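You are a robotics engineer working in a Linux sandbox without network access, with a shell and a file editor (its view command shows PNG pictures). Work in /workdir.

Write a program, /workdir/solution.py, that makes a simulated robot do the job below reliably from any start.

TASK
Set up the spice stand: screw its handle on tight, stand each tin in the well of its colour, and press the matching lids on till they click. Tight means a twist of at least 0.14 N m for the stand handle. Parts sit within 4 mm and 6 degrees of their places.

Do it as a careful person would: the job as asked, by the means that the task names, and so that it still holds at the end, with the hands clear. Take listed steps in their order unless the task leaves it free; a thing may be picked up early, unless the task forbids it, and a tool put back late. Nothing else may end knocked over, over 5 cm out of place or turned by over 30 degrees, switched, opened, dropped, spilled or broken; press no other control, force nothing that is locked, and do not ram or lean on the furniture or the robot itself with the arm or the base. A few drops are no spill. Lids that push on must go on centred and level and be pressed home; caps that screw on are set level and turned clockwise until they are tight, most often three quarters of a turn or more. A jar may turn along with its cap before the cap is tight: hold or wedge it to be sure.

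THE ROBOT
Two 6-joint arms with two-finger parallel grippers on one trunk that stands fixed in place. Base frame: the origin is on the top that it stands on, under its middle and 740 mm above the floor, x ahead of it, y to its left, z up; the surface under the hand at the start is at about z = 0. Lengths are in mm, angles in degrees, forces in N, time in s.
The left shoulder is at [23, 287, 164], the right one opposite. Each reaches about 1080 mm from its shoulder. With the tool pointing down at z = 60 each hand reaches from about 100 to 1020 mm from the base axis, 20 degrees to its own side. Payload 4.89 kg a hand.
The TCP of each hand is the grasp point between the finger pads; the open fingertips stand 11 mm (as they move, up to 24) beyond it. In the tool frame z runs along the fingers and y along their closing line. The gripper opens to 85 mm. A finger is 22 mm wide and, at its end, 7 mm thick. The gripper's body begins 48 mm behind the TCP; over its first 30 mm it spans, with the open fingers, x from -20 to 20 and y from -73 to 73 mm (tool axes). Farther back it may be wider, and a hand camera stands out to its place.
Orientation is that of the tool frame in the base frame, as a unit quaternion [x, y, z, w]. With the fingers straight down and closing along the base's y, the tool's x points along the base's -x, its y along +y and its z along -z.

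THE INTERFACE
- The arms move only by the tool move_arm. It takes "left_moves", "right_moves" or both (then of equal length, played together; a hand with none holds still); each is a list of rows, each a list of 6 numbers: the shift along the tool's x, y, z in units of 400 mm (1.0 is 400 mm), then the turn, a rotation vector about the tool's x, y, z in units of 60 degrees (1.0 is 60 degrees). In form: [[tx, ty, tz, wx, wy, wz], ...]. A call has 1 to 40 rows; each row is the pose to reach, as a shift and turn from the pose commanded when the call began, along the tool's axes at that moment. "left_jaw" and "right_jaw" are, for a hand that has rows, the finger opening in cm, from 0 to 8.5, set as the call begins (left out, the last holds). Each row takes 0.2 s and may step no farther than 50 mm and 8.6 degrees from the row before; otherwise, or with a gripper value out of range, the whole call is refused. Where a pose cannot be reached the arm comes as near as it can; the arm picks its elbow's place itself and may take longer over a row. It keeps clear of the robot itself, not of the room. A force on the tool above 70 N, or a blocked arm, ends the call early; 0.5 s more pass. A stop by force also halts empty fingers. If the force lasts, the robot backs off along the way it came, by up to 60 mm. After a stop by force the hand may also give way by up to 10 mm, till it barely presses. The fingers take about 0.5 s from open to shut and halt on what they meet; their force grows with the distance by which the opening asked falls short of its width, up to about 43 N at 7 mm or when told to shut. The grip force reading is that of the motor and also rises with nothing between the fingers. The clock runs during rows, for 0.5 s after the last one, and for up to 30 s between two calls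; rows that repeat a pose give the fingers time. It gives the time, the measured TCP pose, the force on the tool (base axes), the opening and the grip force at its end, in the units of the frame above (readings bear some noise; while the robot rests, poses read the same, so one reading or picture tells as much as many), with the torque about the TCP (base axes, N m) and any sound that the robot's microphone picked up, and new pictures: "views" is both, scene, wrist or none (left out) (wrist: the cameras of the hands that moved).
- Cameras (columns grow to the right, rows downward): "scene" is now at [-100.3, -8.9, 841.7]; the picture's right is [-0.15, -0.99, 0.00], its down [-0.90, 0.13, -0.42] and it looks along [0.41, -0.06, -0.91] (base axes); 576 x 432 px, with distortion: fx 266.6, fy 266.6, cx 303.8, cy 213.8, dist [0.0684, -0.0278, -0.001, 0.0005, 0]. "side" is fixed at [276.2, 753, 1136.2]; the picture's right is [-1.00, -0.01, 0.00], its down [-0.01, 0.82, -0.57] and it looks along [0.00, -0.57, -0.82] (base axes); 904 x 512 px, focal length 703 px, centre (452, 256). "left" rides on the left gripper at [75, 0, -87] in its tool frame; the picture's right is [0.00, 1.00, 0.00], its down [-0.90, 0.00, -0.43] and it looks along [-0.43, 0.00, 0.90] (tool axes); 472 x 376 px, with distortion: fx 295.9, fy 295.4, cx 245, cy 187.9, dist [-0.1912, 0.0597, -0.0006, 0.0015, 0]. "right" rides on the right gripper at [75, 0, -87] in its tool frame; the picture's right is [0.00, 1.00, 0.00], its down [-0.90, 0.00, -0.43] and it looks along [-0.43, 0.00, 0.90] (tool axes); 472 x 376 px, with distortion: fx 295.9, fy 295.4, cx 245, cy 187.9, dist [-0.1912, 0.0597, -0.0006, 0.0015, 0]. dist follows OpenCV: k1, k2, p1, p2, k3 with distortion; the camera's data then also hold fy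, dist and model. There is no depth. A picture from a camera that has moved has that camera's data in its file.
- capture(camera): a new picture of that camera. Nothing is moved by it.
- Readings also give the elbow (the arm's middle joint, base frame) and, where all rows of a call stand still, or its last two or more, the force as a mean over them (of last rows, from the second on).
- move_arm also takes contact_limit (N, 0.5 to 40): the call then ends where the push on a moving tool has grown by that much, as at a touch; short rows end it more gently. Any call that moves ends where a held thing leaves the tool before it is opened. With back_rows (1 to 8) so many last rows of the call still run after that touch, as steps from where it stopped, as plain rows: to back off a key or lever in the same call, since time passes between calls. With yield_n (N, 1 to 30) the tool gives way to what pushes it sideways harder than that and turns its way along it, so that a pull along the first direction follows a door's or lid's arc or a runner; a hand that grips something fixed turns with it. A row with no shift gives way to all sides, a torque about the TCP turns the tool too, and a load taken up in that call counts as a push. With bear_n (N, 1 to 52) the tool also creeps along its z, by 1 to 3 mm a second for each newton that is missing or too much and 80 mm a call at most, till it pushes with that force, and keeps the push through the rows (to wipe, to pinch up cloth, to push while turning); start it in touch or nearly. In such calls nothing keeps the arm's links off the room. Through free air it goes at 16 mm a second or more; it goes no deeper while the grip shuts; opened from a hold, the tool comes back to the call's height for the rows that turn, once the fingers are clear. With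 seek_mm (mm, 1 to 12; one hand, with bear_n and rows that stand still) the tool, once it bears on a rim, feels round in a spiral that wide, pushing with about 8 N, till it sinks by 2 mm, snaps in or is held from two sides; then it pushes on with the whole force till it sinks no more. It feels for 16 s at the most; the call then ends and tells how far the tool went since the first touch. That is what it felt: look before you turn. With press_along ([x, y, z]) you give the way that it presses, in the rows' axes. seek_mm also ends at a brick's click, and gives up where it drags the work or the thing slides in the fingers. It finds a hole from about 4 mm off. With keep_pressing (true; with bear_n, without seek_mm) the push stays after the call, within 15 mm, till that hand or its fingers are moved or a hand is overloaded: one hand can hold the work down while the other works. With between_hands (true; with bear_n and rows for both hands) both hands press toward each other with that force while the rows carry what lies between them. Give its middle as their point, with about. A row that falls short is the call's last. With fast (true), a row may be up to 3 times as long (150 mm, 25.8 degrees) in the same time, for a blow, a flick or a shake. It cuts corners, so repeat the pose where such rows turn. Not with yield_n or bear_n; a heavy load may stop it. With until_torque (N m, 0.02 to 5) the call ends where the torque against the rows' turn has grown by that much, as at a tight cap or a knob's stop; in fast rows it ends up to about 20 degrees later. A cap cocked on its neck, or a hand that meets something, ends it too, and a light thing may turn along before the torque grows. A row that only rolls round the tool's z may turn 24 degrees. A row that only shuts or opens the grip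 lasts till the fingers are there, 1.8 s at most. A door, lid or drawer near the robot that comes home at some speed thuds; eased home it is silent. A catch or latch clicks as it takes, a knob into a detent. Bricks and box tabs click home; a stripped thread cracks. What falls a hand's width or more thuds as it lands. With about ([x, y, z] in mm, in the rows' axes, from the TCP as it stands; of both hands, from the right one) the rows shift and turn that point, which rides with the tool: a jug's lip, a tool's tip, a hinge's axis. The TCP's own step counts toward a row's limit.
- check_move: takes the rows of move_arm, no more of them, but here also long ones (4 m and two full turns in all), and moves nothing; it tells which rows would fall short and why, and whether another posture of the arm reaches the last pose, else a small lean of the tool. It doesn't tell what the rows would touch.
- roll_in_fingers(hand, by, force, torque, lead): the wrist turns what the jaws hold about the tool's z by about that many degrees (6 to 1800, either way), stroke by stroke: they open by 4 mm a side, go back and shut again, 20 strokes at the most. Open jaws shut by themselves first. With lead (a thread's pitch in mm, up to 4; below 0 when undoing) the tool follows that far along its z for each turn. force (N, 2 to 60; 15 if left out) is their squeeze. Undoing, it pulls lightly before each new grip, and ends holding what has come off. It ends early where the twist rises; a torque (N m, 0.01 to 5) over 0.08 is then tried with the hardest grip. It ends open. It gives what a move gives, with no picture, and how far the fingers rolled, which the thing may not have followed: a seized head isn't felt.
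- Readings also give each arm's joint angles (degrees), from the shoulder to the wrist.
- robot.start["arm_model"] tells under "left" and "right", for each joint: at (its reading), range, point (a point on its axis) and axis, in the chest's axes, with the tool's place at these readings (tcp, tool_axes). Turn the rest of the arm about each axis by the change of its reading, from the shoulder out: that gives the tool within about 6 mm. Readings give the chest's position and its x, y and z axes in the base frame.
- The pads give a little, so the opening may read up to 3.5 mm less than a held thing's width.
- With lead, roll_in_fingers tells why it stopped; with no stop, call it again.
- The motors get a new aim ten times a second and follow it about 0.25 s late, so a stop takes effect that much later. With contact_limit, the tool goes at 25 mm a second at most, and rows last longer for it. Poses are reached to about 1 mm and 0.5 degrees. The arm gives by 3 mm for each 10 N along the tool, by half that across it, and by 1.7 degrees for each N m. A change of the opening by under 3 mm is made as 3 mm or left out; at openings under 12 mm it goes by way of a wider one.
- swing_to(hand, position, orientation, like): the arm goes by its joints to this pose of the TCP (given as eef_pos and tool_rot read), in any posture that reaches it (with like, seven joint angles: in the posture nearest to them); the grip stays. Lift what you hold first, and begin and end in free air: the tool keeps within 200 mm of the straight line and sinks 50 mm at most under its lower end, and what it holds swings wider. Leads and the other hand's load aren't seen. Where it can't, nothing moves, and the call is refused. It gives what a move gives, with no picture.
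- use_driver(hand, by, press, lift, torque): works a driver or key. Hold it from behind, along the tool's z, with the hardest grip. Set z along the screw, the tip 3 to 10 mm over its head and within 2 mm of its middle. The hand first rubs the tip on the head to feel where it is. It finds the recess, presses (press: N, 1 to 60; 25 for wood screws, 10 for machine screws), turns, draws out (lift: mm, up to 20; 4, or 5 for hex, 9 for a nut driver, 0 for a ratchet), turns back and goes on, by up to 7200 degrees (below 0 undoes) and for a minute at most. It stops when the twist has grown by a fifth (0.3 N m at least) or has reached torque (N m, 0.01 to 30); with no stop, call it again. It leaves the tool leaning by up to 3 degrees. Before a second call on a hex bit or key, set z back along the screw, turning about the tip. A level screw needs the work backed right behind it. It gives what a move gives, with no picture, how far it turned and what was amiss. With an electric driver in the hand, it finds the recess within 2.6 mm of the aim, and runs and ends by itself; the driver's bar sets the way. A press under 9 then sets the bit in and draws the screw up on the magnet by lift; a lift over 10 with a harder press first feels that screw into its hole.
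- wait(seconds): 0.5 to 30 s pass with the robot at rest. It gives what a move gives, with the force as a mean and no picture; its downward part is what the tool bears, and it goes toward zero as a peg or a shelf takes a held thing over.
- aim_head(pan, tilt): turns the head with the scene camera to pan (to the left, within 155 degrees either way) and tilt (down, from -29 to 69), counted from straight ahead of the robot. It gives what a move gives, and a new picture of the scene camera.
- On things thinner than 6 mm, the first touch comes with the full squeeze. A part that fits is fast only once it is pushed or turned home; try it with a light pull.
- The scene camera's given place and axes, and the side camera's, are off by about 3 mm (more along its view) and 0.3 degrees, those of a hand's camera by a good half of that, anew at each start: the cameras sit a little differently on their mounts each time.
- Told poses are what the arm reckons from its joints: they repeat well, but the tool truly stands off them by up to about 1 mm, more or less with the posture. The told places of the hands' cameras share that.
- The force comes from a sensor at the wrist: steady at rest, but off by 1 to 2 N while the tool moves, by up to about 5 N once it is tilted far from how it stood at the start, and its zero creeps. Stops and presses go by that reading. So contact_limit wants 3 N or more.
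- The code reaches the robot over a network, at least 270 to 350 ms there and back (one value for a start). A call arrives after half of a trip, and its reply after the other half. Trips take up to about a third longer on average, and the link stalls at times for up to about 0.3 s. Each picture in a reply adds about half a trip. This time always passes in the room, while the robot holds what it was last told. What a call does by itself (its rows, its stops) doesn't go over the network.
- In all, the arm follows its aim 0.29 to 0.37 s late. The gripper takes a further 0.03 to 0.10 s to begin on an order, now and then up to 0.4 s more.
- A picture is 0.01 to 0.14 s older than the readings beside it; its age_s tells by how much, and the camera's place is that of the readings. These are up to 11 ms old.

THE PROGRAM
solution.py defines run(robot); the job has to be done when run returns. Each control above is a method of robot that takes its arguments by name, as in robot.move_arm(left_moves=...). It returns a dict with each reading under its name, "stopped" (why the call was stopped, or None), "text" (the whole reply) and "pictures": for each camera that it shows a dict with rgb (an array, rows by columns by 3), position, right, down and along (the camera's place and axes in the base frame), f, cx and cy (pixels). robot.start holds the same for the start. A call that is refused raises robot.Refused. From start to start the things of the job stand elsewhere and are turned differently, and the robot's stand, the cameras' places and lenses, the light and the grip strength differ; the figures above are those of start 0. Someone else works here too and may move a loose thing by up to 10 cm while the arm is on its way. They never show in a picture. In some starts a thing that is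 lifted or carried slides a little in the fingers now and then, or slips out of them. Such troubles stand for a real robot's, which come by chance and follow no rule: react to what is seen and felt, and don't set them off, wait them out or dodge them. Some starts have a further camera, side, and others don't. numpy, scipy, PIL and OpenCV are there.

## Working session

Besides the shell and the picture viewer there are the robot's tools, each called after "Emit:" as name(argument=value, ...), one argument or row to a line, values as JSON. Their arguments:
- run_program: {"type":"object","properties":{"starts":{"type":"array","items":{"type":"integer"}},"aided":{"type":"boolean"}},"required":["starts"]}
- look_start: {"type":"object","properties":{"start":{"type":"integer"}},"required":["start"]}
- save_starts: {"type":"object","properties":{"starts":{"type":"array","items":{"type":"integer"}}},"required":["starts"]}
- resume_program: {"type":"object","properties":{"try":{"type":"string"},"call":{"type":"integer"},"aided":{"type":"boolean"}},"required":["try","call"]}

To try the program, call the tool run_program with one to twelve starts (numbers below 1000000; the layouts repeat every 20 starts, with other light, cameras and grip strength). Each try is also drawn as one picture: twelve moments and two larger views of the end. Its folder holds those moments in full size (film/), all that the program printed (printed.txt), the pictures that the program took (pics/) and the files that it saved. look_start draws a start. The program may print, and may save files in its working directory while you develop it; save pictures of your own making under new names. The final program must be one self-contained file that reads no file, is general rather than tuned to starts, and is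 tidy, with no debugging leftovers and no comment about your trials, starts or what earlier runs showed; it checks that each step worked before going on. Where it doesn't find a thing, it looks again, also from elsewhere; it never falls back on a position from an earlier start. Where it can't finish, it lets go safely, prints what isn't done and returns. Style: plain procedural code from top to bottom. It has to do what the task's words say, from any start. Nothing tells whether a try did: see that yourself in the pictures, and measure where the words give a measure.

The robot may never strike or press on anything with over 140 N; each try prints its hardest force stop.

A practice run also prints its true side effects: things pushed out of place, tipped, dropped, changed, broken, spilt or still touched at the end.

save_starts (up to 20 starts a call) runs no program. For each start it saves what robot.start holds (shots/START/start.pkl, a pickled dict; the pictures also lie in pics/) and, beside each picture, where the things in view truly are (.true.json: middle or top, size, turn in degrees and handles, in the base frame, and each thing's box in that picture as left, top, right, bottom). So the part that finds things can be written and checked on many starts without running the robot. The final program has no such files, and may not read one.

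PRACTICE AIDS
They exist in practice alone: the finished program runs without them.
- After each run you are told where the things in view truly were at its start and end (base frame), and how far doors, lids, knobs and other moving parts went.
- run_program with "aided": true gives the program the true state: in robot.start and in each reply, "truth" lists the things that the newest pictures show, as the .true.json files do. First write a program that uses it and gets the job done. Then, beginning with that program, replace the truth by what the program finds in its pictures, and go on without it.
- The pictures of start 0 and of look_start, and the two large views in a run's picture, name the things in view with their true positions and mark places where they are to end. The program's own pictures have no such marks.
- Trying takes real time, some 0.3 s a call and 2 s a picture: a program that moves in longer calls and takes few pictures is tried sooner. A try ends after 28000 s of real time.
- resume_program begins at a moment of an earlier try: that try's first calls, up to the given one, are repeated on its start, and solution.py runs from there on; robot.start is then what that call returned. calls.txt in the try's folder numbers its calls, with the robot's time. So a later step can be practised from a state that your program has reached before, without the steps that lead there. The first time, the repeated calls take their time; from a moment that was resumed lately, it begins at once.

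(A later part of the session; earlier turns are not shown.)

```bash
cd /workdir && cat src/10_head.py src/20_arm.py
```

```text
"""Set up the spice stand: handle screwed on tight, tins in their wells, lids pressed home.

Lengths are in mm and angles in degrees. A pose is a 4 x 4 matrix in the base frame. Every part is
round, so its pose is the middle of its foot ('at') and the way its axis points ('axis').
"""
import cv2
import numpy as np
from scipy.optimize import linear_sum_assignment
from scipy.spatial.transform import Rotation

X, Y, Z = np.eye(3)
COLOURS = ('white', 'green', 'red', 'yellow', 'purple', 'black')  # The wells, clockwise.
NAMES = ('handle',) + tuple(colour + ' ' + kind for kind in ('tin', 'lid') for colour in COLOURS)

# The parts: outlines as (height, radius).
OUTLINE = {
    'tin': np.array([(0, 23), (52, 23)], float),
    'lid': np.array([(0, 25.5), (14, 25.5)], float),
    'handle': np.array([(0, 16), (7, 16), (17, 11), (60, 10.8), (69, 14.5), (85, 14.5), (93, 10)], float),
}
HEIGHT = {kind: outline[-1, 0] for kind, outline in OUTLINE.items()}
RADIUS = {kind: outline[:, 1].max() for kind, outline in OUTLINE.items()}
STAND_RADIUS, STAND_HEIGHT, STUD_HEIGHT = 108.0, 26.0, 40.0
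WELL_RING, WELL_RADIUS, WELL_FLOOR = 72.0, 24.7, 12.0
BOARD_HALF, BOARD_TOP = np.array([150.0, 350.0]), 10.0
LEAFLET_HALF, LEAFLET_TOP, LEAFLET_LEAN, LEAFLET_DEPTH = 210.0, 265.0, 134.0, 193.0

# What the cameras see of round things: sections from the foot's middle over the side to the top's middle,
# as (height, radius, whether a line shows there: 1 all round, 2 on the near side alone).
SECTION = {
    'tin': [(0.5, 0, 0), (0.5, 22.5, 1), (15.3, 23.1, 1), (38.3, 23, 1), (48.5, 22.6, 0), (52, 21.1, 1), (52, 0, 0)],
    'white tin': [(0.5, 0, 0), (0.5, 22.7, 1), (15.3, 23.1, 1), (38, 23, 1), (51.5, 22.45, 0), (52, 21.6, 2), (52, 0, 0)],
    'lid': [(0, 0, 0), (0, 25.5, 1), (12, 25.45, 0), (14, 24.45, 1), (14, 0, 0)],
    'handle': [(0, 0, 0), (0, 16, 1), (7, 16, 1), (17, 11, 0), (45, 9.1, 0), (60, 10.8, 0), (69, 14.2, 0), (85, 14.6, 0),
               (92.6, 9.8, 1), (92.6, 0, 0)],
    'stand': [(1.5, 0, 0), (1.5, 107.7, 0), (21.4, 108, 0), (26, 103, 0), (26, 0, 0)],
    'well': [(26, 27.5, 0), (23.4, 24.35, 0), (13, 23.6, 1), (13, 0, 0)],
    'disc': [(26.3, 20, 0), (26.3, 16.1, 1), (26.3, 0, 0)],
}

# How far a fit may take a thing along and about the x, y and z axes.
SEATED, STANDING = (3, 3, 0.1, 0.001, 0.001, 0.001), (10, 10, 0.01, 0.001, 0.001, 8)
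RESTING, LOOSE = (10, 10, 0.01, 8, 8, 8), (10, 10, 4, 8, 8, 8)

CELL = 4  # The side of a cell in maps of the table.
# Tints as (log of brightness against the board, redness, yellowness), and how much they vary with the light.
PAINT = {'white': (-0.15, 0.01, 0.01), 'green': (-0.95, -0.37, 0.38), 'red': (-1.0, 0.8, 0.04),
         'yellow': (-0.6, 0.23, 0.64), 'purple': (-0.85, 0.26, -0.43), 'black': (-1.22, 0.01, -0.01)}
SPICE = {'white': (0.0, 0.0, -0.01), 'green': (-0.75, -0.09, 0.36), 'red': (-0.85, 0.75, 0.08),
         'yellow': (-0.55, 0.34, 0.62), 'purple': (-1.05, 0.38, -0.07), 'black': (-1.25, 0.05, 0.02)}
STEEL = ((-1.05, 0.19, 0.13), (-0.7, 0.03, 0.02))  # A tin's bottom mirrors the table or the board.
BRASS, TINT_SPREAD = (-0.8, 0.25, 0.5), np.array([0.4, 0.13, 0.13])

# Grips as (height on the part, how far the fingertips reach past it): along the part's axis, and slanted to it.
GRIP_ON_TOP = {'tin': (38, 11), 'lid': (8, 5.5), 'handle': (78, 13)}
GRIPS_ASKEW = {'tin': ((28, 12), (40, 12), (16, 12)), 'lid': ((17, 8),), 'handle': ((44, 6), (27, 6), (77, 7))}
# How far a part goes in after passing the rim of its well, its tin or the stud.
ENTRY = {'tin': 14.0, 'lid': 11.0, 'handle': 10.0}
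BEAD = 1.4  # How much higher a lid sits before it clicks.
PITCH, THREAD, TIGHT = 1.25, 3.5, 0.16  # mm a turn, mm of thread, N m.

# The robot.
SIDE = {'left': 1, 'right': -1}
OTHER = {'left': 'right', 'right': 'left'}
SHOULDER = np.array([60.0, 420.0, 163.9])
UPPER_ARM, FOREARM, SIDEWAYS, WRIST, HAND = 425.0, 392.2, 134.0, 100.0, 241.8
JOINT_LOW, JOINT_HIGH = np.array([(-165, -90, 15, -60, -68, -171), (165, 105, 158, 265, 68, 171)])
CAMERA_AT, CAMERA_LEAN = np.array([75.0, 0.0, -87.4]), 25.48
# Places (x, y to the hand's side, z) and pitches of a hand's camera for the first look at the table.
OVERVIEWS = ((330, 330, 415, 24), (240, 290, 460, 0), (280, 70, 440, 8))
# Where an idle arm waits: (heading, reach, height).
PARKING = {'left': ((25, 360, 290), (110, 380, 290), (-20, 300, 330)),
           'right': ((-20, 360, 290), (15, 300, 330), (-45, 300, 290))}


# ---------------------------------------------------------------- geometry

def unit(v):
    return v / np.maximum(np.linalg.norm(v, axis=-1, keepdims=True), 1e-9)


def dot(a, b):
    return (a * b).sum(-1)


def level_gap(a, b):
    return np.linalg.norm((a - b)[..., :2], axis=-1)


def angle(a, b):
    return np.degrees(np.arccos(np.clip(dot(unit(a), unit(b)), -1, 1)))


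def heading(degrees):
    a = np.radians(degrees)
    return np.stack([np.cos(a), np.sin(a), 0 * a], -1)


def shift(v):
    v = np.asarray(v, float)
    pose = np.tile(np.eye(4), v.shape[:-1] + (1, 1))
    pose[..., :3, 3] = v
    return pose


def turn(axis, degrees):
    vector = np.multiply.outer(np.asarray(degrees, float), axis)
    pose = shift(0 * vector)
    pose[..., :3, :3] = Rotation.from_rotvec(vector, degrees=True).as_matrix()
    return pose


def frame(at, axis):
    """A pose with z along the axis and y level."""
    y = np.cross(Z, axis)
    y = unit(y) if np.linalg.norm(y) > 1e-3 else Y
    pose = shift(at)
    pose[:3, :3] = np.stack([np.cross(y, axis), y, axis], 1)
    return pose


def apply(pose, points):
    return np.asarray(points, float) @ np.swapaxes(pose[..., :3, :3], -1, -2) + pose[..., None, :3, 3]


def difference(a, b):
    """The shift and the rotation vector that lead from pose a to pose b, along the axes of a."""
    d = np.linalg.inv(a) @ b
    return d[..., :3, 3], Rotation.from_matrix(d[..., :3, :3]).as_rotvec(degrees=True)


def middle(part):
    return part['at'] + part['axis'] * HEIGHT[part['kind']] / 2


def top_of(part):
    return part['at'] + part['axis'] * HEIGHT[part['kind']]


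def reversed_part(part):
    return dict(part, at=top_of(part), axis=-part['axis'])


def kind_of(name):
    return name.split()[-1]


def colour_of(name):
    return name.split()[0]


def moved(pose, part):
    return dict(part, at=apply(pose, [part['at']])[0], axis=pose[:3, :3] @ part['axis'])


def rod(a, b, radius=0.0, coat=0.0):
    """A solid: the cylinder from a to b with a rounded coat all over it."""
    a, b = np.broadcast_arrays(np.asarray(a, float), np.asarray(b, float))
    half = np.linalg.norm(b - a, axis=-1, keepdims=True) / 2
    return np.concatenate([(a + b) / 2, unit(b - a), half, half * 0 + radius, half * 0 + coat], -1)


def gap_to_rods(points, rods):
    """The distance from each point (..., n, 3) to the nearest of the rods (..., k, 9); negative inside."""
    d = points[..., :, None, :] - rods[..., None, :, :3]
    along = dot(d, rods[..., None, :, 3:6])
    out = np.sqrt(np.maximum(dot(d, d) - along ** 2, 0)) - rods[..., None, :, 7]
    along = np.abs(along) - rods[..., None, :, 6]
    gap = np.minimum(np.maximum(along, out), 0) + np.hypot(np.maximum(along, 0), np.maximum(out, 0))
    return (gap - rods[..., None, :, 8]).min(-1)


def part_rods(part, coat=0.0):
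    outline = OUTLINE[part['kind']]
    return [rod(part['at'] + part['axis'] * h0, part['at'] + part['axis'] * h1, max(r0, r1), coat)
            for (h0, r0), (h1, r1) in zip(outline, outline[1:])]


def in_plan(thing, points):
    """Points in the axes of the stand, the board or the leaflet."""
    return (np.asarray(points, float) - thing['at']) @ turn(Z, thing['yaw'])[:3, :3]


def well(stand, colour):
    """The middle of a well's floor."""
    return stand['at'] + WELL_RING * heading(stand['yaw'] - 60 * COLOURS.index(colour)) + WELL_FLOOR * Z


def gap_to_board(board, points):
    """The level distance to the board's edge; negative over the board."""
    return (np.abs(in_plan(board, points)[..., :2]) - BOARD_HALF).max(-1)


def ground(job, points):
    """The height of whatever lies under the points: the table, the board, the stand, or a part on the stand."""
    level = np.where(gap_to_board(job['board'], points) < 0, BOARD_TOP, 0.0)
    if job['stand'] and (level_gap(points, job['stand']['at']) < STAND_RADIUS).any():
        discs = [(job['stand']['at'] + STAND_HEIGHT * Z, STAND_RADIUS)]
        discs += [(well(job['stand'], colour), WELL_RADIUS) for colour in COLOURS]
        discs += [(top_of(job['parts'][name]), RADIUS[kind_of(name)]) for name in NAMES if name in job['placed']]
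        for top, radius in discs:
            level = np.where(level_gap(points, top) < radius, top[2], level)
    return level


def gap_to_leaflet(leaflet, points):
    x, y, z = np.moveaxis(in_plan(leaflet, points), -1, 0)
    front = (z * LEAFLET_LEAN - x * LEAFLET_TOP) / np.hypot(LEAFLET_LEAN, LEAFLET_TOP)
    return np.maximum.reduce([front, np.abs(y) - leaflet['half'], z - LEAFLET_TOP])


# ---------------------------------------------------------------- the arms

def joints_for(hand, poses):
    """Heading, shoulder, elbow, wrist pitch, wrist bend and roll (radians) for tool poses; nan where out of reach."""
    side = SIDE[hand]
    x, z = poses[..., :3, 0], poses[..., :3, 2]
    wrist = poses[..., :3, 3] - HAND * z - SHOULDER * [1, side, 1]
    with np.errstate(invalid='ignore'):
        swing = np.arctan2(wrist[..., 1], wrist[..., 0]) + side * np.arcsin(SIDEWAYS / np.hypot(wrist[..., 0], wrist[..., 1]))
        ahead = heading(np.degrees(swing))
        across = np.cross(Z, ahead)
        link = unit(np.cross(z, across))
        out, up = dot(wrist - WRIST * link, ahead), (wrist - WRIST * link)[..., 2]
        elbow = np.arccos((out ** 2 + up ** 2 - UPPER_ARM ** 2 - FOREARM ** 2) / (2 * UPPER_ARM * FOREARM))
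        shoulder = np.arctan2(out, up) - np.arctan2(FOREARM * np.sin(elbow), UPPER_ARM + FOREARM * np.cos(elbow))
        pitch = np.arctan2(-link[..., 2], dot(link, ahead))
        bend = np.arcsin(dot(z, across))
        roll = np.arctan2(dot(x, np.cross(link, z)), -dot(x, link))
    return np.stack([swing, shoulder, elbow, pitch, bend, roll], -1)


def joint_room(joints):
    """How far the joint that is nearest to its end still is from there, as about so many mm of the hand's way."""
    angles = np.degrees(joints)
    angles[..., 3] = angles[..., 1] + angles[..., 2] - angles[..., 3]
    return np.nan_to_num(5 * np.minimum(angles - JOINT_LOW, JOINT_HIGH - angles).min(-1), nan=-999)


def arm_chain(hand, joints):
    """The tool poses for these joints, and the arm's links as rods from the foot to the wrist."""
    swing, shoulder, elbow, pitch, bend, roll = (joints[..., k, None] for k in range(6))
    ahead = heading(np.degrees(swing[..., 0]))
    across = np.cross(Z, ahead)
    inward = -SIDE[hand] * across
    base = SHOULDER * [1, SIDE[hand], 1] + 0 * ahead
    knee = base + UPPER_ARM * (np.sin(shoulder) * ahead + np.cos(shoulder) * Z)
    first = knee + FOREARM * (np.sin(shoulder + elbow) * ahead + np.cos(shoulder + elbow) * Z)
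    second = first + SIDEWAYS * inward
    link = np.cos(pitch) * ahead - np.sin(pitch) * Z
    third = second + WRIST * link
    z = np.cos(bend) * np.cross(across, link) + np.sin(bend) * across
    x = np.sin(roll) * np.cross(link, z) - np.cos(roll) * link
    poses = shift(third + HAND * z)
    poses[..., :3, :3] = np.stack([x, np.cross(z, x), z], -1)
    links = [(base * [1, 1, 0], base + 15 * Z, 70), (base, base + 150 * inward, 64),
             (base + 138 * inward, knee + 138 * inward, 54), (knee, knee + 150 * inward, 62), (knee, first, 42),
             (first - 20 * inward, second, 43), (second - 20 * link, third, 43), (third - 20 * z, third + 115 * z, 43)]
    return poses, np.stack([rod(a, b, 0, coat) for a, b, coat in links], -2)


def fingertip(opening):
    """How far the fingertips stand beyond the TCP at this opening."""
    return 57.15 * np.sqrt(1 - (opening / 114.3 - 0.094) ** 2) - 32.4


def hand_balls(opening):
    """The gripper and its camera as balls (x, y, z, radius) in the tool frame."""
    y, tip = opening / 2, fingertip(opening)
    finger = [(x, y + out, tip - 1, 1) for x in (-10, 0, 10) for out in (1, 6)]
    finger += [(x, y + 7, tip - back, 7) for x in (-4, 4) for back in (13, 23, 33)]
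    finger += [(x, y + out, tip - back, 10) for x in (-8, 8) for out, back in ((10, 46), (24, 55))]
    finger += [(0, y / 2 + 42, tip - 76, 17), (0, 58, tip - 98, 17), (0, 22, -70, 23)]
    body = [(0, 0, -112, 42), (-44, 0, -102, 24), (55, 0, -112, 16), (81, 0, -101, 22)]
    return np.array(finger + [(x, -out, z, r) for x, out, z, r in finger] + body, float)


def part_balls(part):
    """Balls (x, y, z, radius) that outline a part."""
    ring = heading(np.arange(0, 360, 45))
    points = np.vstack([ring * (r - 2) + Z * np.clip(h, 2, HEIGHT[part['kind']] - 2) for h, r in OUTLINE[part['kind']][[0, -1]]])
    return np.c_[apply(frame(part['at'], part['axis']), points), np.full(len(points), 2.0)]


def arm_rods(hand, pose, opening=85.0):
    """A whole arm as rods, for the other arm to keep clear of."""
    links = arm_chain(hand, joints_for(hand, pose))[1]
    y, tip = opening / 2, fingertip(opening)
    spans = [((0, -52, -75), (0, 52, -75), 26), ((-44, 0, -102), (81, 0, -101), 24),
             ((0, y + 7, tip - 8), (0, y + 18, -45), 15), ((0, -y - 7, tip - 8), (0, -y - 18, -45), 15)]
    return np.vstack([links] + [rod(*apply(pose, [a, b]), 0, coat) for a, b, coat in spans])


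def parking_pose(hand, number):
    swing, reach, height = PARKING[hand][number]
    spot = shift(SHOULDER * [1, SIDE[hand], 0]) @ turn(Z, swing) @ shift([reach, -SIDE[hand] * SIDEWAYS, height])
    return spot @ turn(Y, 180)


def fixed_rods(job):
    """The camera post between the arms, and whatever else was seen lying about."""
    post = [rod((0, 0, 0), (0, 0, 70), 56, 8), rod((-70, 0, 105), (60, 0, 105), 0, 45), rod((-10, 0, 110), (-160, 0, 850), 0, 45)]
    return post + job['clutter']


def stand_rods(job, coat=0.0):
    at = job['stand']['at']
    return [rod(at, at + STAND_HEIGHT * Z, STAND_RADIUS, coat), rod(at, at + STUD_HEIGHT * Z, 4, coat)]


def clearance(job, hand, poses, opening, skip=(), other=None):
    """The least room that the arm has at each of the poses; below 0 it is too near something or can't get there."""
    poses = np.asarray(poses)
    joints = joints_for(hand, poses)
    room = joint_room(joints)
    good = np.flatnonzero(room > -40)
    things = fixed_rods(job) + (stand_rods(job, 2) if job['stand'] and 'stand' not in skip else [])
    things += [r for name, part in job['parts'].items() if name not in skip for r in part_rods(part, 3)]
    other = arm_rods(OTHER[hand], tool_pose(job, OTHER[hand]) if other is None else other)
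    other[:, 8] += 15
    things = np.vstack(things + [other])
    load = job['load'][hand]
    own = hand_balls(opening) if load is None else np.vstack([hand_balls(opening), part_balls(load)])
    for k in range(0, len(good), 200):
        chunk = good[k:k + 200]
        links = arm_chain(hand, joints[chunk])[1]
        outer = links[:, 4:]
        spine = outer[..., None, :3] + outer[..., None, 3:6] * outer[..., None, 6:7] * np.linspace(-1, 1, 5)[:, None]
        points = np.concatenate([apply(poses[chunk], own[:, :3]), spine.reshape(len(chunk), -1, 3)], 1)
        radii = np.r_[own[:, 3], np.repeat(outer[0, :, 8], 5)]
        x, y, z = np.moveaxis(points - job['board']['at'], -1, 0)
        low, high = points.min((0, 1)), points.max((0, 1))
        near = np.linalg.norm(things[:, :3] - things[:, :3].clip(low, high), axis=1) < things[:, 6:].sum(1) + 80
        near[0] = True
        gaps = np.minimum.reduce([gap_to_rods(points, things[near]), gap_to_leaflet(job['leaflet'], points) - 8,
                                  345 - x, y + 750, np.maximum(70 - x, 648 - z)]) - radii
        beyond = np.r_[:len(own), len(own) + 10:len(radii)]
        gaps[:, beyond] = np.minimum(gaps[:, beyond], gap_to_rods(points[:, beyond], links[:, :3]) - radii[beyond] - 10)
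        gaps[:, :len(own)] = np.minimum(gaps[:, :len(own)], gap_to_rods(points[:, :len(own)], links[:, :1]) - own[:, 3] - 32)
        gaps[:, :len(own)] = np.minimum(gaps[:, :len(own)], gap_to_rods(points[:, :len(own)], links[:, 4:5]) - own[:, 3] - 10)
        above = np.minimum(z, np.maximum(z - BOARD_TOP, gap_to_board(job['board'], points))) - radii * np.where(radii > 12, 1.2, 1)
        above[:, len(hand_balls(opening)):len(own)] += 4
        above = above.min(-1) - 1.5
        room[chunk] = np.minimum.reduce([room[chunk], gaps.min(-1), np.where(above < 0, above, 999)])
    return room


# ---------------------------------------------------------------- moving

def tool_pose(job, hand):
    pose = shift(job['now'][hand + '_eef_pos'])
    pose[:3, :3] = Rotation.from_quat(job['now'][hand + '_tool_rot']).as_matrix()
    return pose


def opening_of(job, hand):
    return job['now'][hand + '_gripper_width']


def line(a, b, step=40.0):
    """Poses along the straight way from a to b, a row apart."""
    way, spin = difference(a, b)
    count = int(max(np.linalg.norm(way) / step, np.linalg.norm(spin) / 7.5)) + 1
    share = np.arange(1, count + 1) / count
    return a @ shift(np.outer(share, way)) @ turn(spin, share)


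def sweep(hand, a, b):
    """Poses on the way from a to b when the joints turn evenly, a row apart."""
    first, last = joints_for(hand, a), joints_for(hand, b)
    if not np.isfinite(first + last).all():
        return line(a, b)
    poses = arm_chain(hand, np.linspace(first, last, 200))[0]
    way, spin = difference(poses[:-1], poses[1:])
    cost = np.r_[0, np.cumsum(np.maximum(np.linalg.norm(way, axis=1) / 40, np.linalg.norm(spin, axis=1) / 7.5) + 1e-9)]
    share = np.interp(np.linspace(0, cost[-1], int(cost[-1]) + 2)[1:], cost, np.linspace(0, 1, 200))
    return arm_chain(hand, first + np.outer(share, last - first))[0]


def rows_for(start, poses):
    """Rows for the poses; a turn that passes half a circle goes on the same way round."""
    way, spin = difference(start, np.asarray(poses))
    for k in range(1, len(spin)):
        if np.linalg.norm(spin[k] - spin[k - 1]) > 180:
            spin[k] -= 360 * unit(spin[k])
    return np.c_[way / 400, spin / 60]


def command(job, control, **arguments):
    """Call one of the robot's controls. Returns why it was stopped or refused, or None."""
    try:
        job['now'] = getattr(job['robot'], control)(**arguments)
    except job['robot'].Refused as refusal:
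        return str(refusal)
    job['heard'] += ' ' + str(job['now'].get('heard'))
    return job['now']['stopped']


def move(job, hand, poses, opening=None, **options):
    """Go through the poses. Returns why the move was stopped, or None."""
    if opening is not None:
        options[hand + '_jaw'] = float(np.clip(opening / 10, 0, 8.5))
    poses = list(poses) + [poses[-1]]
    while poses:
        start = tool_pose(job, hand)
        poses = list(line(start, poses[0]))[:-1] + poses
        rows = rows_for(start, poses[:40])
        rows = rows[np.maximum.accumulate(np.linalg.norm(rows[:, 3:], axis=1)) < 2.5]
        stop = command(job, 'move_arm', **{hand + '_moves': rows.tolist()}, **options)
        if stop:
            return stop
        poses = poses[len(rows):]
    return None


def slide(job, hand, goal, step=40.0, **options):
    return move(job, hand, line(tool_pose(job, hand), goal, step), **options)


def set_jaw(job, hand, opening):
    return move(job, hand, [tool_pose(job, hand)], opening)


def alike(a, b, distance, degrees):
    way, spin = difference(a, b)
    return np.linalg.norm(way) < distance and np.linalg.norm(spin) < degrees


def is_at(job, hand, goal):
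    return alike(tool_pose(job, hand), goal, 3, 2)


def path_through(hand, stops):
    """Poses from the first stop to the last: straight at both ends, by the joints in between."""
    legs = [sweep(hand, a, b) for a, b in zip(stops[1:-2], stops[2:-1])]
    rise, descent = ([] if alike(a, b, 0.1, 0.1) else [line(a, b)] for a, b in (stops[:2], stops[-2:]))
    return np.concatenate(rise + legs + descent)


def direct_ways(job, hand, ends, opening):
    """Stops for going up, across and down, the lowest way first."""
    for height in (0, 130, 170, 220, 280, 340):
        yield [ends[0], *(shift(Z * max(height - pose[2, 3], 0)) @ pose for pose in ends), ends[1]]


def detours(job, hand, ends, opening):
    """Stops for going by way of some other posture that has room, the shortest way first."""
    lifted = []
    for end in ends:
        poses = shift(np.outer(np.arange(0, max(220 - end[2, 3], 1), 20), Z)) @ end
        lifted.append(poses[clearance(job, hand, poses, opening).argmax()])
    joints = joints_for(hand, np.array(lifted))
    if np.isfinite(joints).all():
        draw = np.random.default_rng(0)
        between = joints[0] + draw.random((600, 1)) * (joints[1] - joints[0]) + draw.normal(0, (0.5, 0.4, 0.4, 0.4, 0.3, 0.4), (600, 6))
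        vias = arm_chain(hand, between[np.argsort(np.linalg.norm(between[:, None] - joints, axis=-1).sum(-1))])[0]
        for via in vias[(clearance(job, hand, vias, opening) > 25) & (vias[:, 2, 3] > 130)][:60]:
            yield [ends[0], lifted[0], via, lifted[1], ends[1]]


def route(job, hand, goal, opening):
    """The poses of a way to the goal that has room, or None."""
    ends = np.array([tool_pose(job, hand), goal])
    room_at_ends = clearance(job, hand, ends, opening)
    for plans in (direct_ways, detours):
        ways = []
        for stops in plans(job, hand, ends, opening):
            path = path_through(hand, stops)
            room = clearance(job, hand, path, opening)
            from_ends = np.linalg.norm(path[:, None, :3, 3] - ends[:, :3, 3], axis=-1)
            wanted = np.minimum((room_at_ends + 0.12 * np.maximum(from_ends - 50, 0)).min(-1), 25)
            if (room > np.minimum(wanted, 0) - 2).all():
                ways.append((max((wanted - room).max(), 2), path))
        for _, path in sorted(ways, key=lambda way: way[0])[:6]:
            if not falls_short(job, hand, path):
                return path
    return None


def falls_short(job, hand, path):
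    """Ask the robot whether its own body is in the way."""
    some = path[np.unique(np.linspace(0, len(path) - 1, 40).round().astype(int))]
    try:
        reply = job['robot'].check_move(**{hand + '_moves': rows_for(tool_pose(job, hand), some).tolist()})
    except job['robot'].Refused:
        return True
    return 'would fall short' in reply['text']


def travel(job, hand, goal, opening=None):
    """Take the hand over to the goal. Returns whether it got there."""
    if is_at(job, hand, goal) and opening is None:
        return True
    path = route(job, hand, goal, max(opening or 0, opening_of(job, hand)))
    if path is None or move(job, hand, path, opening):
        return False
    return is_at(job, hand, goal)
```

```bash
cd /workdir && cat src/30_see.py
```

```text
# ---------------------------------------------------------------- pictures

def camera_on_tool():
    return shift(CAMERA_AT) @ turn(Y, -CAMERA_LEAN) @ turn(Z, 90)


def view_of(job, hand, picture):
    """A hand camera's picture with what is needed to measure in it."""
    told = shift(picture['position'])
    told[:3, :3] = Rotation.from_matrix(np.stack([picture[k] for k in ('right', 'down', 'along')], 1)).as_matrix()
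    rgb = picture['rgb'].astype(np.float32)
    red, green, blue = np.moveaxis(cv2.GaussianBlur(rgb, (0, 0), 0.7), -1, 0)
    light = (red + green + blue) / 3
    tones = np.stack([light, (red - green) / (light + 50), (green - blue) / (light + 50)], -1)
    gx, gy = (cv2.Sobel(tones, cv2.CV_32F, *order) for order in ((1, 0), (0, 1)))
    grain = np.percentile(np.hypot(gx, gy), 35, axis=(0, 1)).astype(np.float32)
    gx, gy = (g / (5 * np.maximum(grain, np.float32([4, 0.015, 0.015]))) for g in (gx, gy))
    slopes = np.concatenate([gx, gy], -1)
    tensor = cv2.GaussianBlur(np.stack([dot(gx, gx) - dot(gy, gy), 2 * dot(gx, gy), dot(slopes, slopes)], -1), (0, 0), 0.6)
    edges = tensor[..., :2] / (cv2.dilate(tensor[..., 2], np.ones((3, 3))) + 0.7)[..., None]
    view = {'hand': hand, 'told': told, 'pose': told @ job['mount'][hand], 'rgb': rgb, 'slopes': slopes,
            'edges': edges, 'dist': picture['dist'],
            'focal': np.array([picture['f'], picture['fy']]), 'centre': np.array([picture['cx'], picture['cy']]),
            'tool': told @ np.linalg.inv(camera_on_tool()), 'opening': opening_of(job, hand)}
    view['clear'] = np.zeros(rgb.shape[:2], np.uint8)
    view['clear'][3:-3, 3:-3] = 1
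    fingers = hand_balls(view['opening'])[:-4] + [0, 0, 0, 2]
    for finger in np.split(fingers, 2):
        for piece in (finger[:14], finger[12:-1]):
            cover(view, view['clear'], apply(view['tool'], piece[:, :3]), piece[:, 3])
    view['clear'][-22:] = 0
    other = arm_rods(OTHER[hand], tool_pose(job, OTHER[hand]))
    own = arm_chain(hand, joints_for(hand, view['tool']))[1][:5]
    for link in np.vstack([other, own, fixed_rods(job)[:3]]):
        if np.isfinite(link).all():
            cover(view, view['clear'], link[:3] + np.outer(np.linspace(-1, 1, 9), link[3:6] * link[6]), link[7] + link[8] + 9)
    return view


def project(view, points):
    p = (points - view['pose'][:3, 3]) @ view['pose'][:3, :3]
    x, y = np.moveaxis(np.clip(p[..., :2] / np.maximum(p[..., 2:], 1e-3), -3, 3), -1, 0)
    k1, k2, p1, p2, k3 = view['dist']
    r = x * x + y * y
    gain = 1 + r * (k1 + r * (k2 + r * k3)) + 2 * (p1 * y + p2 * x)
    return view['centre'] + view['focal'] * np.stack([x * gain + p2 * r, y * gain + p1 * r], -1)


def sample(image, pixels):
    flat = pixels.reshape(-1, pixels.shape[-2], 2).astype(np.float32)
    return cv2.remap(image, flat, None, cv2.INTER_LINEAR).reshape(pixels.shape[:-1] + image.shape[2:])


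def cover(view, mask, centres, radii):
    """Blank the outline of these balls in the mask."""
    ray = unit(centres - view['pose'][:3, 3])
    across = unit(np.cross(ray, view['pose'][:3, 0]))
    ring = heading(np.arange(0, 360, 30))[:, None]
    rim = centres + (ring[..., :1] * across + ring[..., 1:2] * np.cross(ray, across)) * np.reshape(radii, (-1, 1))
    pixels = project(view, rim[:, ray @ view['pose'][:3, 2] > 0.45]).reshape(-1, 2)
    if len(pixels):
        cv2.fillConvexPoly(mask, cv2.convexHull(pixels.round().astype(np.int32)), 0)


def pose_of(thing):
    return frame(thing['at'], thing['axis']) @ turn(Z, thing.get('yaw', 0))


def round_lines(section, eye, step):
    """The lines that a round thing shows from the eye, in its own axes: points, and the stretch of line at each."""
    h, r, marked = np.array(section, float).T
    side = unit(np.c_[np.diff(r), np.diff(h)])
    far, bearing = np.hypot(eye[0], eye[1]), np.degrees(np.arctan2(eye[1], eye[0]))
    count = int(2 * np.pi * r.max() / step)
    out = heading((np.arange(count) + 0.5) * 360 / count)
    facing = (side[:, 1:] * (out @ eye - r[:-1, None]) - side[:, :1] * (eye[2] - h[:-1, None])) / np.linalg.norm(eye)
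    bend = side[:-1, 0] * side[1:, 1] - side[:-1, 1] * side[1:, 0]
    first, second = facing[:-1], facing[1:]
    marks = np.where(bend[:, None] > 0, np.maximum(first, second) > 0, np.minimum(first, second) > 0.03)
    marks &= (marked[1:-1, None] == 1) | ((marked[1:-1, None] == 2) & (out @ eye > r[1:-1, None]))
    ring, k = np.nonzero(marks | ((bend[:, None] > 0) & (first * second < 0)))
    width = np.where(facing < 0, 1, np.minimum(facing * np.hypot(np.diff(r), np.diff(h))[:, None] * 100 / np.linalg.norm(eye), 1))
    apart = (width[ring, k] + width[ring + 1, k]) / 2
    points = [out[k] * r[ring + 1, None] + h[ring + 1, None] * Z]
    lines = [np.cross(Z, out[k]) * (apart * r[ring + 1])[:, None] * 2 * np.pi / count]
    for j in np.flatnonzero(side[:, 1] > 0):
        cosine = (r[j] + side[j, 0] / side[j, 1] * (eye[2] - h[j])) / max(far, 1e-3)
        if abs(cosine) < 1:
            pieces = int(np.hypot(h[j + 1] - h[j], r[j + 1] - r[j]) / step) + 1
            for way in heading(bearing + np.degrees(np.arccos(cosine)) * np.array([-1, 1])):
                piece = ((r[j + 1] - r[j]) * way + (h[j + 1] - h[j]) * Z) / pieces
                points.append(r[j] * way + h[j] * Z + np.outer(np.arange(pieces) + 0.5, piece))
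                lines.append(np.tile(piece, (pieces, 1)))
    return np.vstack(points), np.vstack(lines)


def straight_lines(corners, step):
    points, lines = [], []
    for a, b in zip(corners, corners[1:]):
        pieces = int(np.linalg.norm(b - a) / step) + 1
        points.append(a + np.outer(np.arange(pieces) + 0.5, b - a) / pieces)
        lines.append(np.tile((b - a) / pieces, (pieces, 1)))
    return np.vstack(points), np.vstack(lines)


def lines_of(thing, view, step):
    """The thing's lines in this view: points, the way across the line at each, and the length that each stands for."""
    pose, kind = pose_of(thing), thing['kind']
    eye = (view['pose'][:3, 3] - pose[:3, 3]) @ pose[:3, :3]
    if kind == 'board':
        corners = np.array([(1, 1, 1), (1, -1, 1), (-1, -1, 1), (-1, 1, 1), (1, 1, 1)]) * np.r_[BOARD_HALF, BOARD_TOP]
        points, lines = straight_lines(corners, step)
    elif kind == 'leaflet':
        corners = np.array([(1, 1, 1), (0, 1, 0), (0, -1, 0), (1, -1, 1)]) * [LEAFLET_LEAN, LEAFLET_HALF, LEAFLET_TOP]
        points, lines = straight_lines(corners, step)
    else:
        points, lines = round_lines(SECTION.get(thing.get('name'), SECTION[kind]), eye, step)
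    if kind == 'stand':
        for name, offset in [('well', WELL_RING * heading(60 * k)) for k in range(6)] + [('disc', 0)]:
            more = round_lines(SECTION[name], eye - offset, step)
            points, lines = np.vstack([points, more[0] + offset]), np.vstack([lines, more[1]])
    if 'sunk' in thing:
        points, lines = points[points[:, 2] > thing['sunk']], lines[points[:, 2] > thing['sunk']]
    if kind == 'handle':
        h, r, _ = np.array(SECTION[kind]).T
        share = (h - points[:, 2:]) / (eye[2] - points[:, 2:] + 1e-6)
        passing = np.linalg.norm(points[:, None, :2] + share[..., None] * (eye - points)[:, None, :2], axis=-1)
        seen = ~((share > 1e-3) & (passing < r - 0.5)).any(-1)
        points, lines = points[seen], lines[seen]
    across = np.cross(lines, unit(points - eye)) @ pose[:3, :3].T
    return apply(pose, points), unit(across), np.linalg.norm(across, axis=-1)


def clear_of(view, things):
    """The view with these parts blanked out."""
    clear = view['clear'].copy()
    for part in things:
        balls = part_balls(part)
        cover(view, clear, balls[:, :3], balls[:, 3] + 4)
    return dict(view, clear=clear)


def measure(view, thing, reach):
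    """For points on the thing's lines: the way across, pixels a mm, how far off an edge lies (pixels), and its weight."""
    size = np.linalg.norm(thing['at'] - view['pose'][:3, 3]) / view['focal'][0]
    points, across, length = lines_of(thing, view, np.clip(3 * size, 1.5, 5))
    pixels = project(view, points)
    seen = (sample(view['clear'], pixels[None])[0] > 0) if len(points) else []
    points, across, length, pixels = points[seen], across[seen], length[seen], pixels[seen]
    if not len(points):
        return points, across, length, length, length
    normal = project(view, points + across) - pixels
    scale = np.linalg.norm(normal, axis=-1)
    normal = unit(normal)[:, None]
    offsets = np.arange(-reach - 1, reach + 1.1)
    spots = pixels[:, None] + normal * offsets[:, None]
    slopes = sample(view['slopes'], spots)
    over = slopes[..., :3] * normal[..., :1] + slopes[..., 3:] * normal[..., 1:]
    strength = np.sqrt(np.maximum(2 * dot(over, over) - dot(slopes, slopes), 0))
    before, here, after = strength[:, :-2], strength[:, 1:-1], strength[:, 2:]
    misses = offsets[1:-1] + np.clip((after - before) / (2 * np.maximum(2 * here - before - after, 1e-6)), -0.5, 0.5)
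    worth = (here >= before) * (here > after) * sample(view['clear'], spots[:, 1:-1]) * (here / (here + 1)) ** 2
    best = np.arange(len(points)), np.argmax(worth * np.exp(-(misses / (reach + 1)) ** 2), 1)
    return points, across, scale, misses[best], worth[best] * length * scale / 3


def solve(rows, misses, weights, slack, so_far, spread):
    """The change that best removes the misses, wild ones set aside, held back by the slack."""
    change = np.zeros(len(slack))
    hold = 1 / np.square(slack)
    for width in (2, 1.4, 1, 1):
        trust = weights / (1 + ((misses - rows @ change) / (spread * width)) ** 2) ** 2
        change = np.linalg.solve(rows.T @ (rows * trust[:, None]) + np.diag(hold), rows.T @ (trust * misses) - hold * so_far)
    return change


def levers(points, across, scale, pose):
    """How many pixels each point moves across its line for a mm along, or a degree about, each axis of the pose."""
    spin = np.radians(np.cross(points - pose[:3, 3], across))
    return np.c_[across @ pose[:3, :3], spin @ pose[:3, :3]] * scale[:, None]


def nudged(thing, pivot, change):
    motion = pivot @ shift(change[:3]) @ turn(change[3:], 1.0) @ np.linalg.inv(pivot)
    if 'yaw' in thing:
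        return dict(thing, at=apply(motion, [thing['at']])[0], yaw=thing['yaw'] + change[5])
    return moved(motion, thing)


def fit(thing, views, slack, reaches=(5, 3, 2, 2), axes=np.eye(4)):
    """Shift and turn the thing till its lines lie on the pictures' edges. Slack: how far it may go along and about the axes."""
    so_far = np.zeros(6)
    for reach in reaches:
        pivot = axes.copy()
        pivot[:3, 3] = middle(thing) if thing['kind'] in HEIGHT else thing['at']
        points, across, scale, misses, weights = map(np.concatenate, zip(*(measure(view, thing, reach) for view in views)))
        change = solve(levers(points, across, scale, pivot), misses, weights, slack, so_far, 0.4 * reach)
        so_far += change
        thing = nudged(thing, pivot, change)
    return thing


def calibrate(job, hand, views):
    """Find how the camera sits on this hand, from views of the stand with the hand turned different ways."""
    stand, so_far = job['stand'], np.zeros(12)
    for reach in (8, 6, 4, 3, 2, 2, 2):
        rows, misses, weights = [], [], []
        for view in views:
            points, across, scale, miss, weight = measure(view, stand, reach)
            rows.append(np.c_[levers(points, across, scale, shift(stand['at'])), -levers(points, across, scale, view['pose'])])
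            misses.append(miss)
            weights.append(weight)
        slack = [20, 20, 0.01, 0.001, 0.001, 5, 1.5, 1.5, 3, 0.2, 0.2, 0.2]
        change = solve(np.vstack(rows), np.concatenate(misses), np.concatenate(weights), slack, so_far, 0.4 * reach)
        so_far += change
        stand = nudged(stand, shift(stand['at']), change[:6])
        job['mount'][hand] = job['mount'][hand] @ shift(change[6:9]) @ turn(change[9:], 1.0)
        for view in views:
            view['pose'] = view['told'] @ job['mount'][hand]
    return stand


def colour_at(views, points, normals):
    """The middle colour, with the board's as 1, of those of the points that face a camera; None if too few do."""
    colours = []
    for view in views:
        pixels = project(view, points)[None]
        facing = dot(unit(view['pose'][:3, 3] - points), normals) > 0.3
        colours.append(sample(view['rgb'], pixels)[facing & (sample(view['clear'], pixels) > 0)] / view['white'])
    colours = np.vstack(colours)
    return np.median(colours, 0) if len(colours) > 8 else None


def side_colour(part, views, heights):
    out = np.tile(heading(np.arange(0, 360, 10)), (len(heights), 1))
    points = out * RADIUS[part['kind']] + np.repeat(heights, 36)[:, None] * Z
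    return colour_at(views, apply(pose_of(part), points), out @ pose_of(part)[:3, :3].T)


def face_colour(at, normal, views, radius=17):
    points = np.vstack([heading(np.arange(0, 360, 20)) * radius * share for share in (0.4, 0.7, 1)])
    return colour_at(views, apply(frame(at, normal), points), normal)
```

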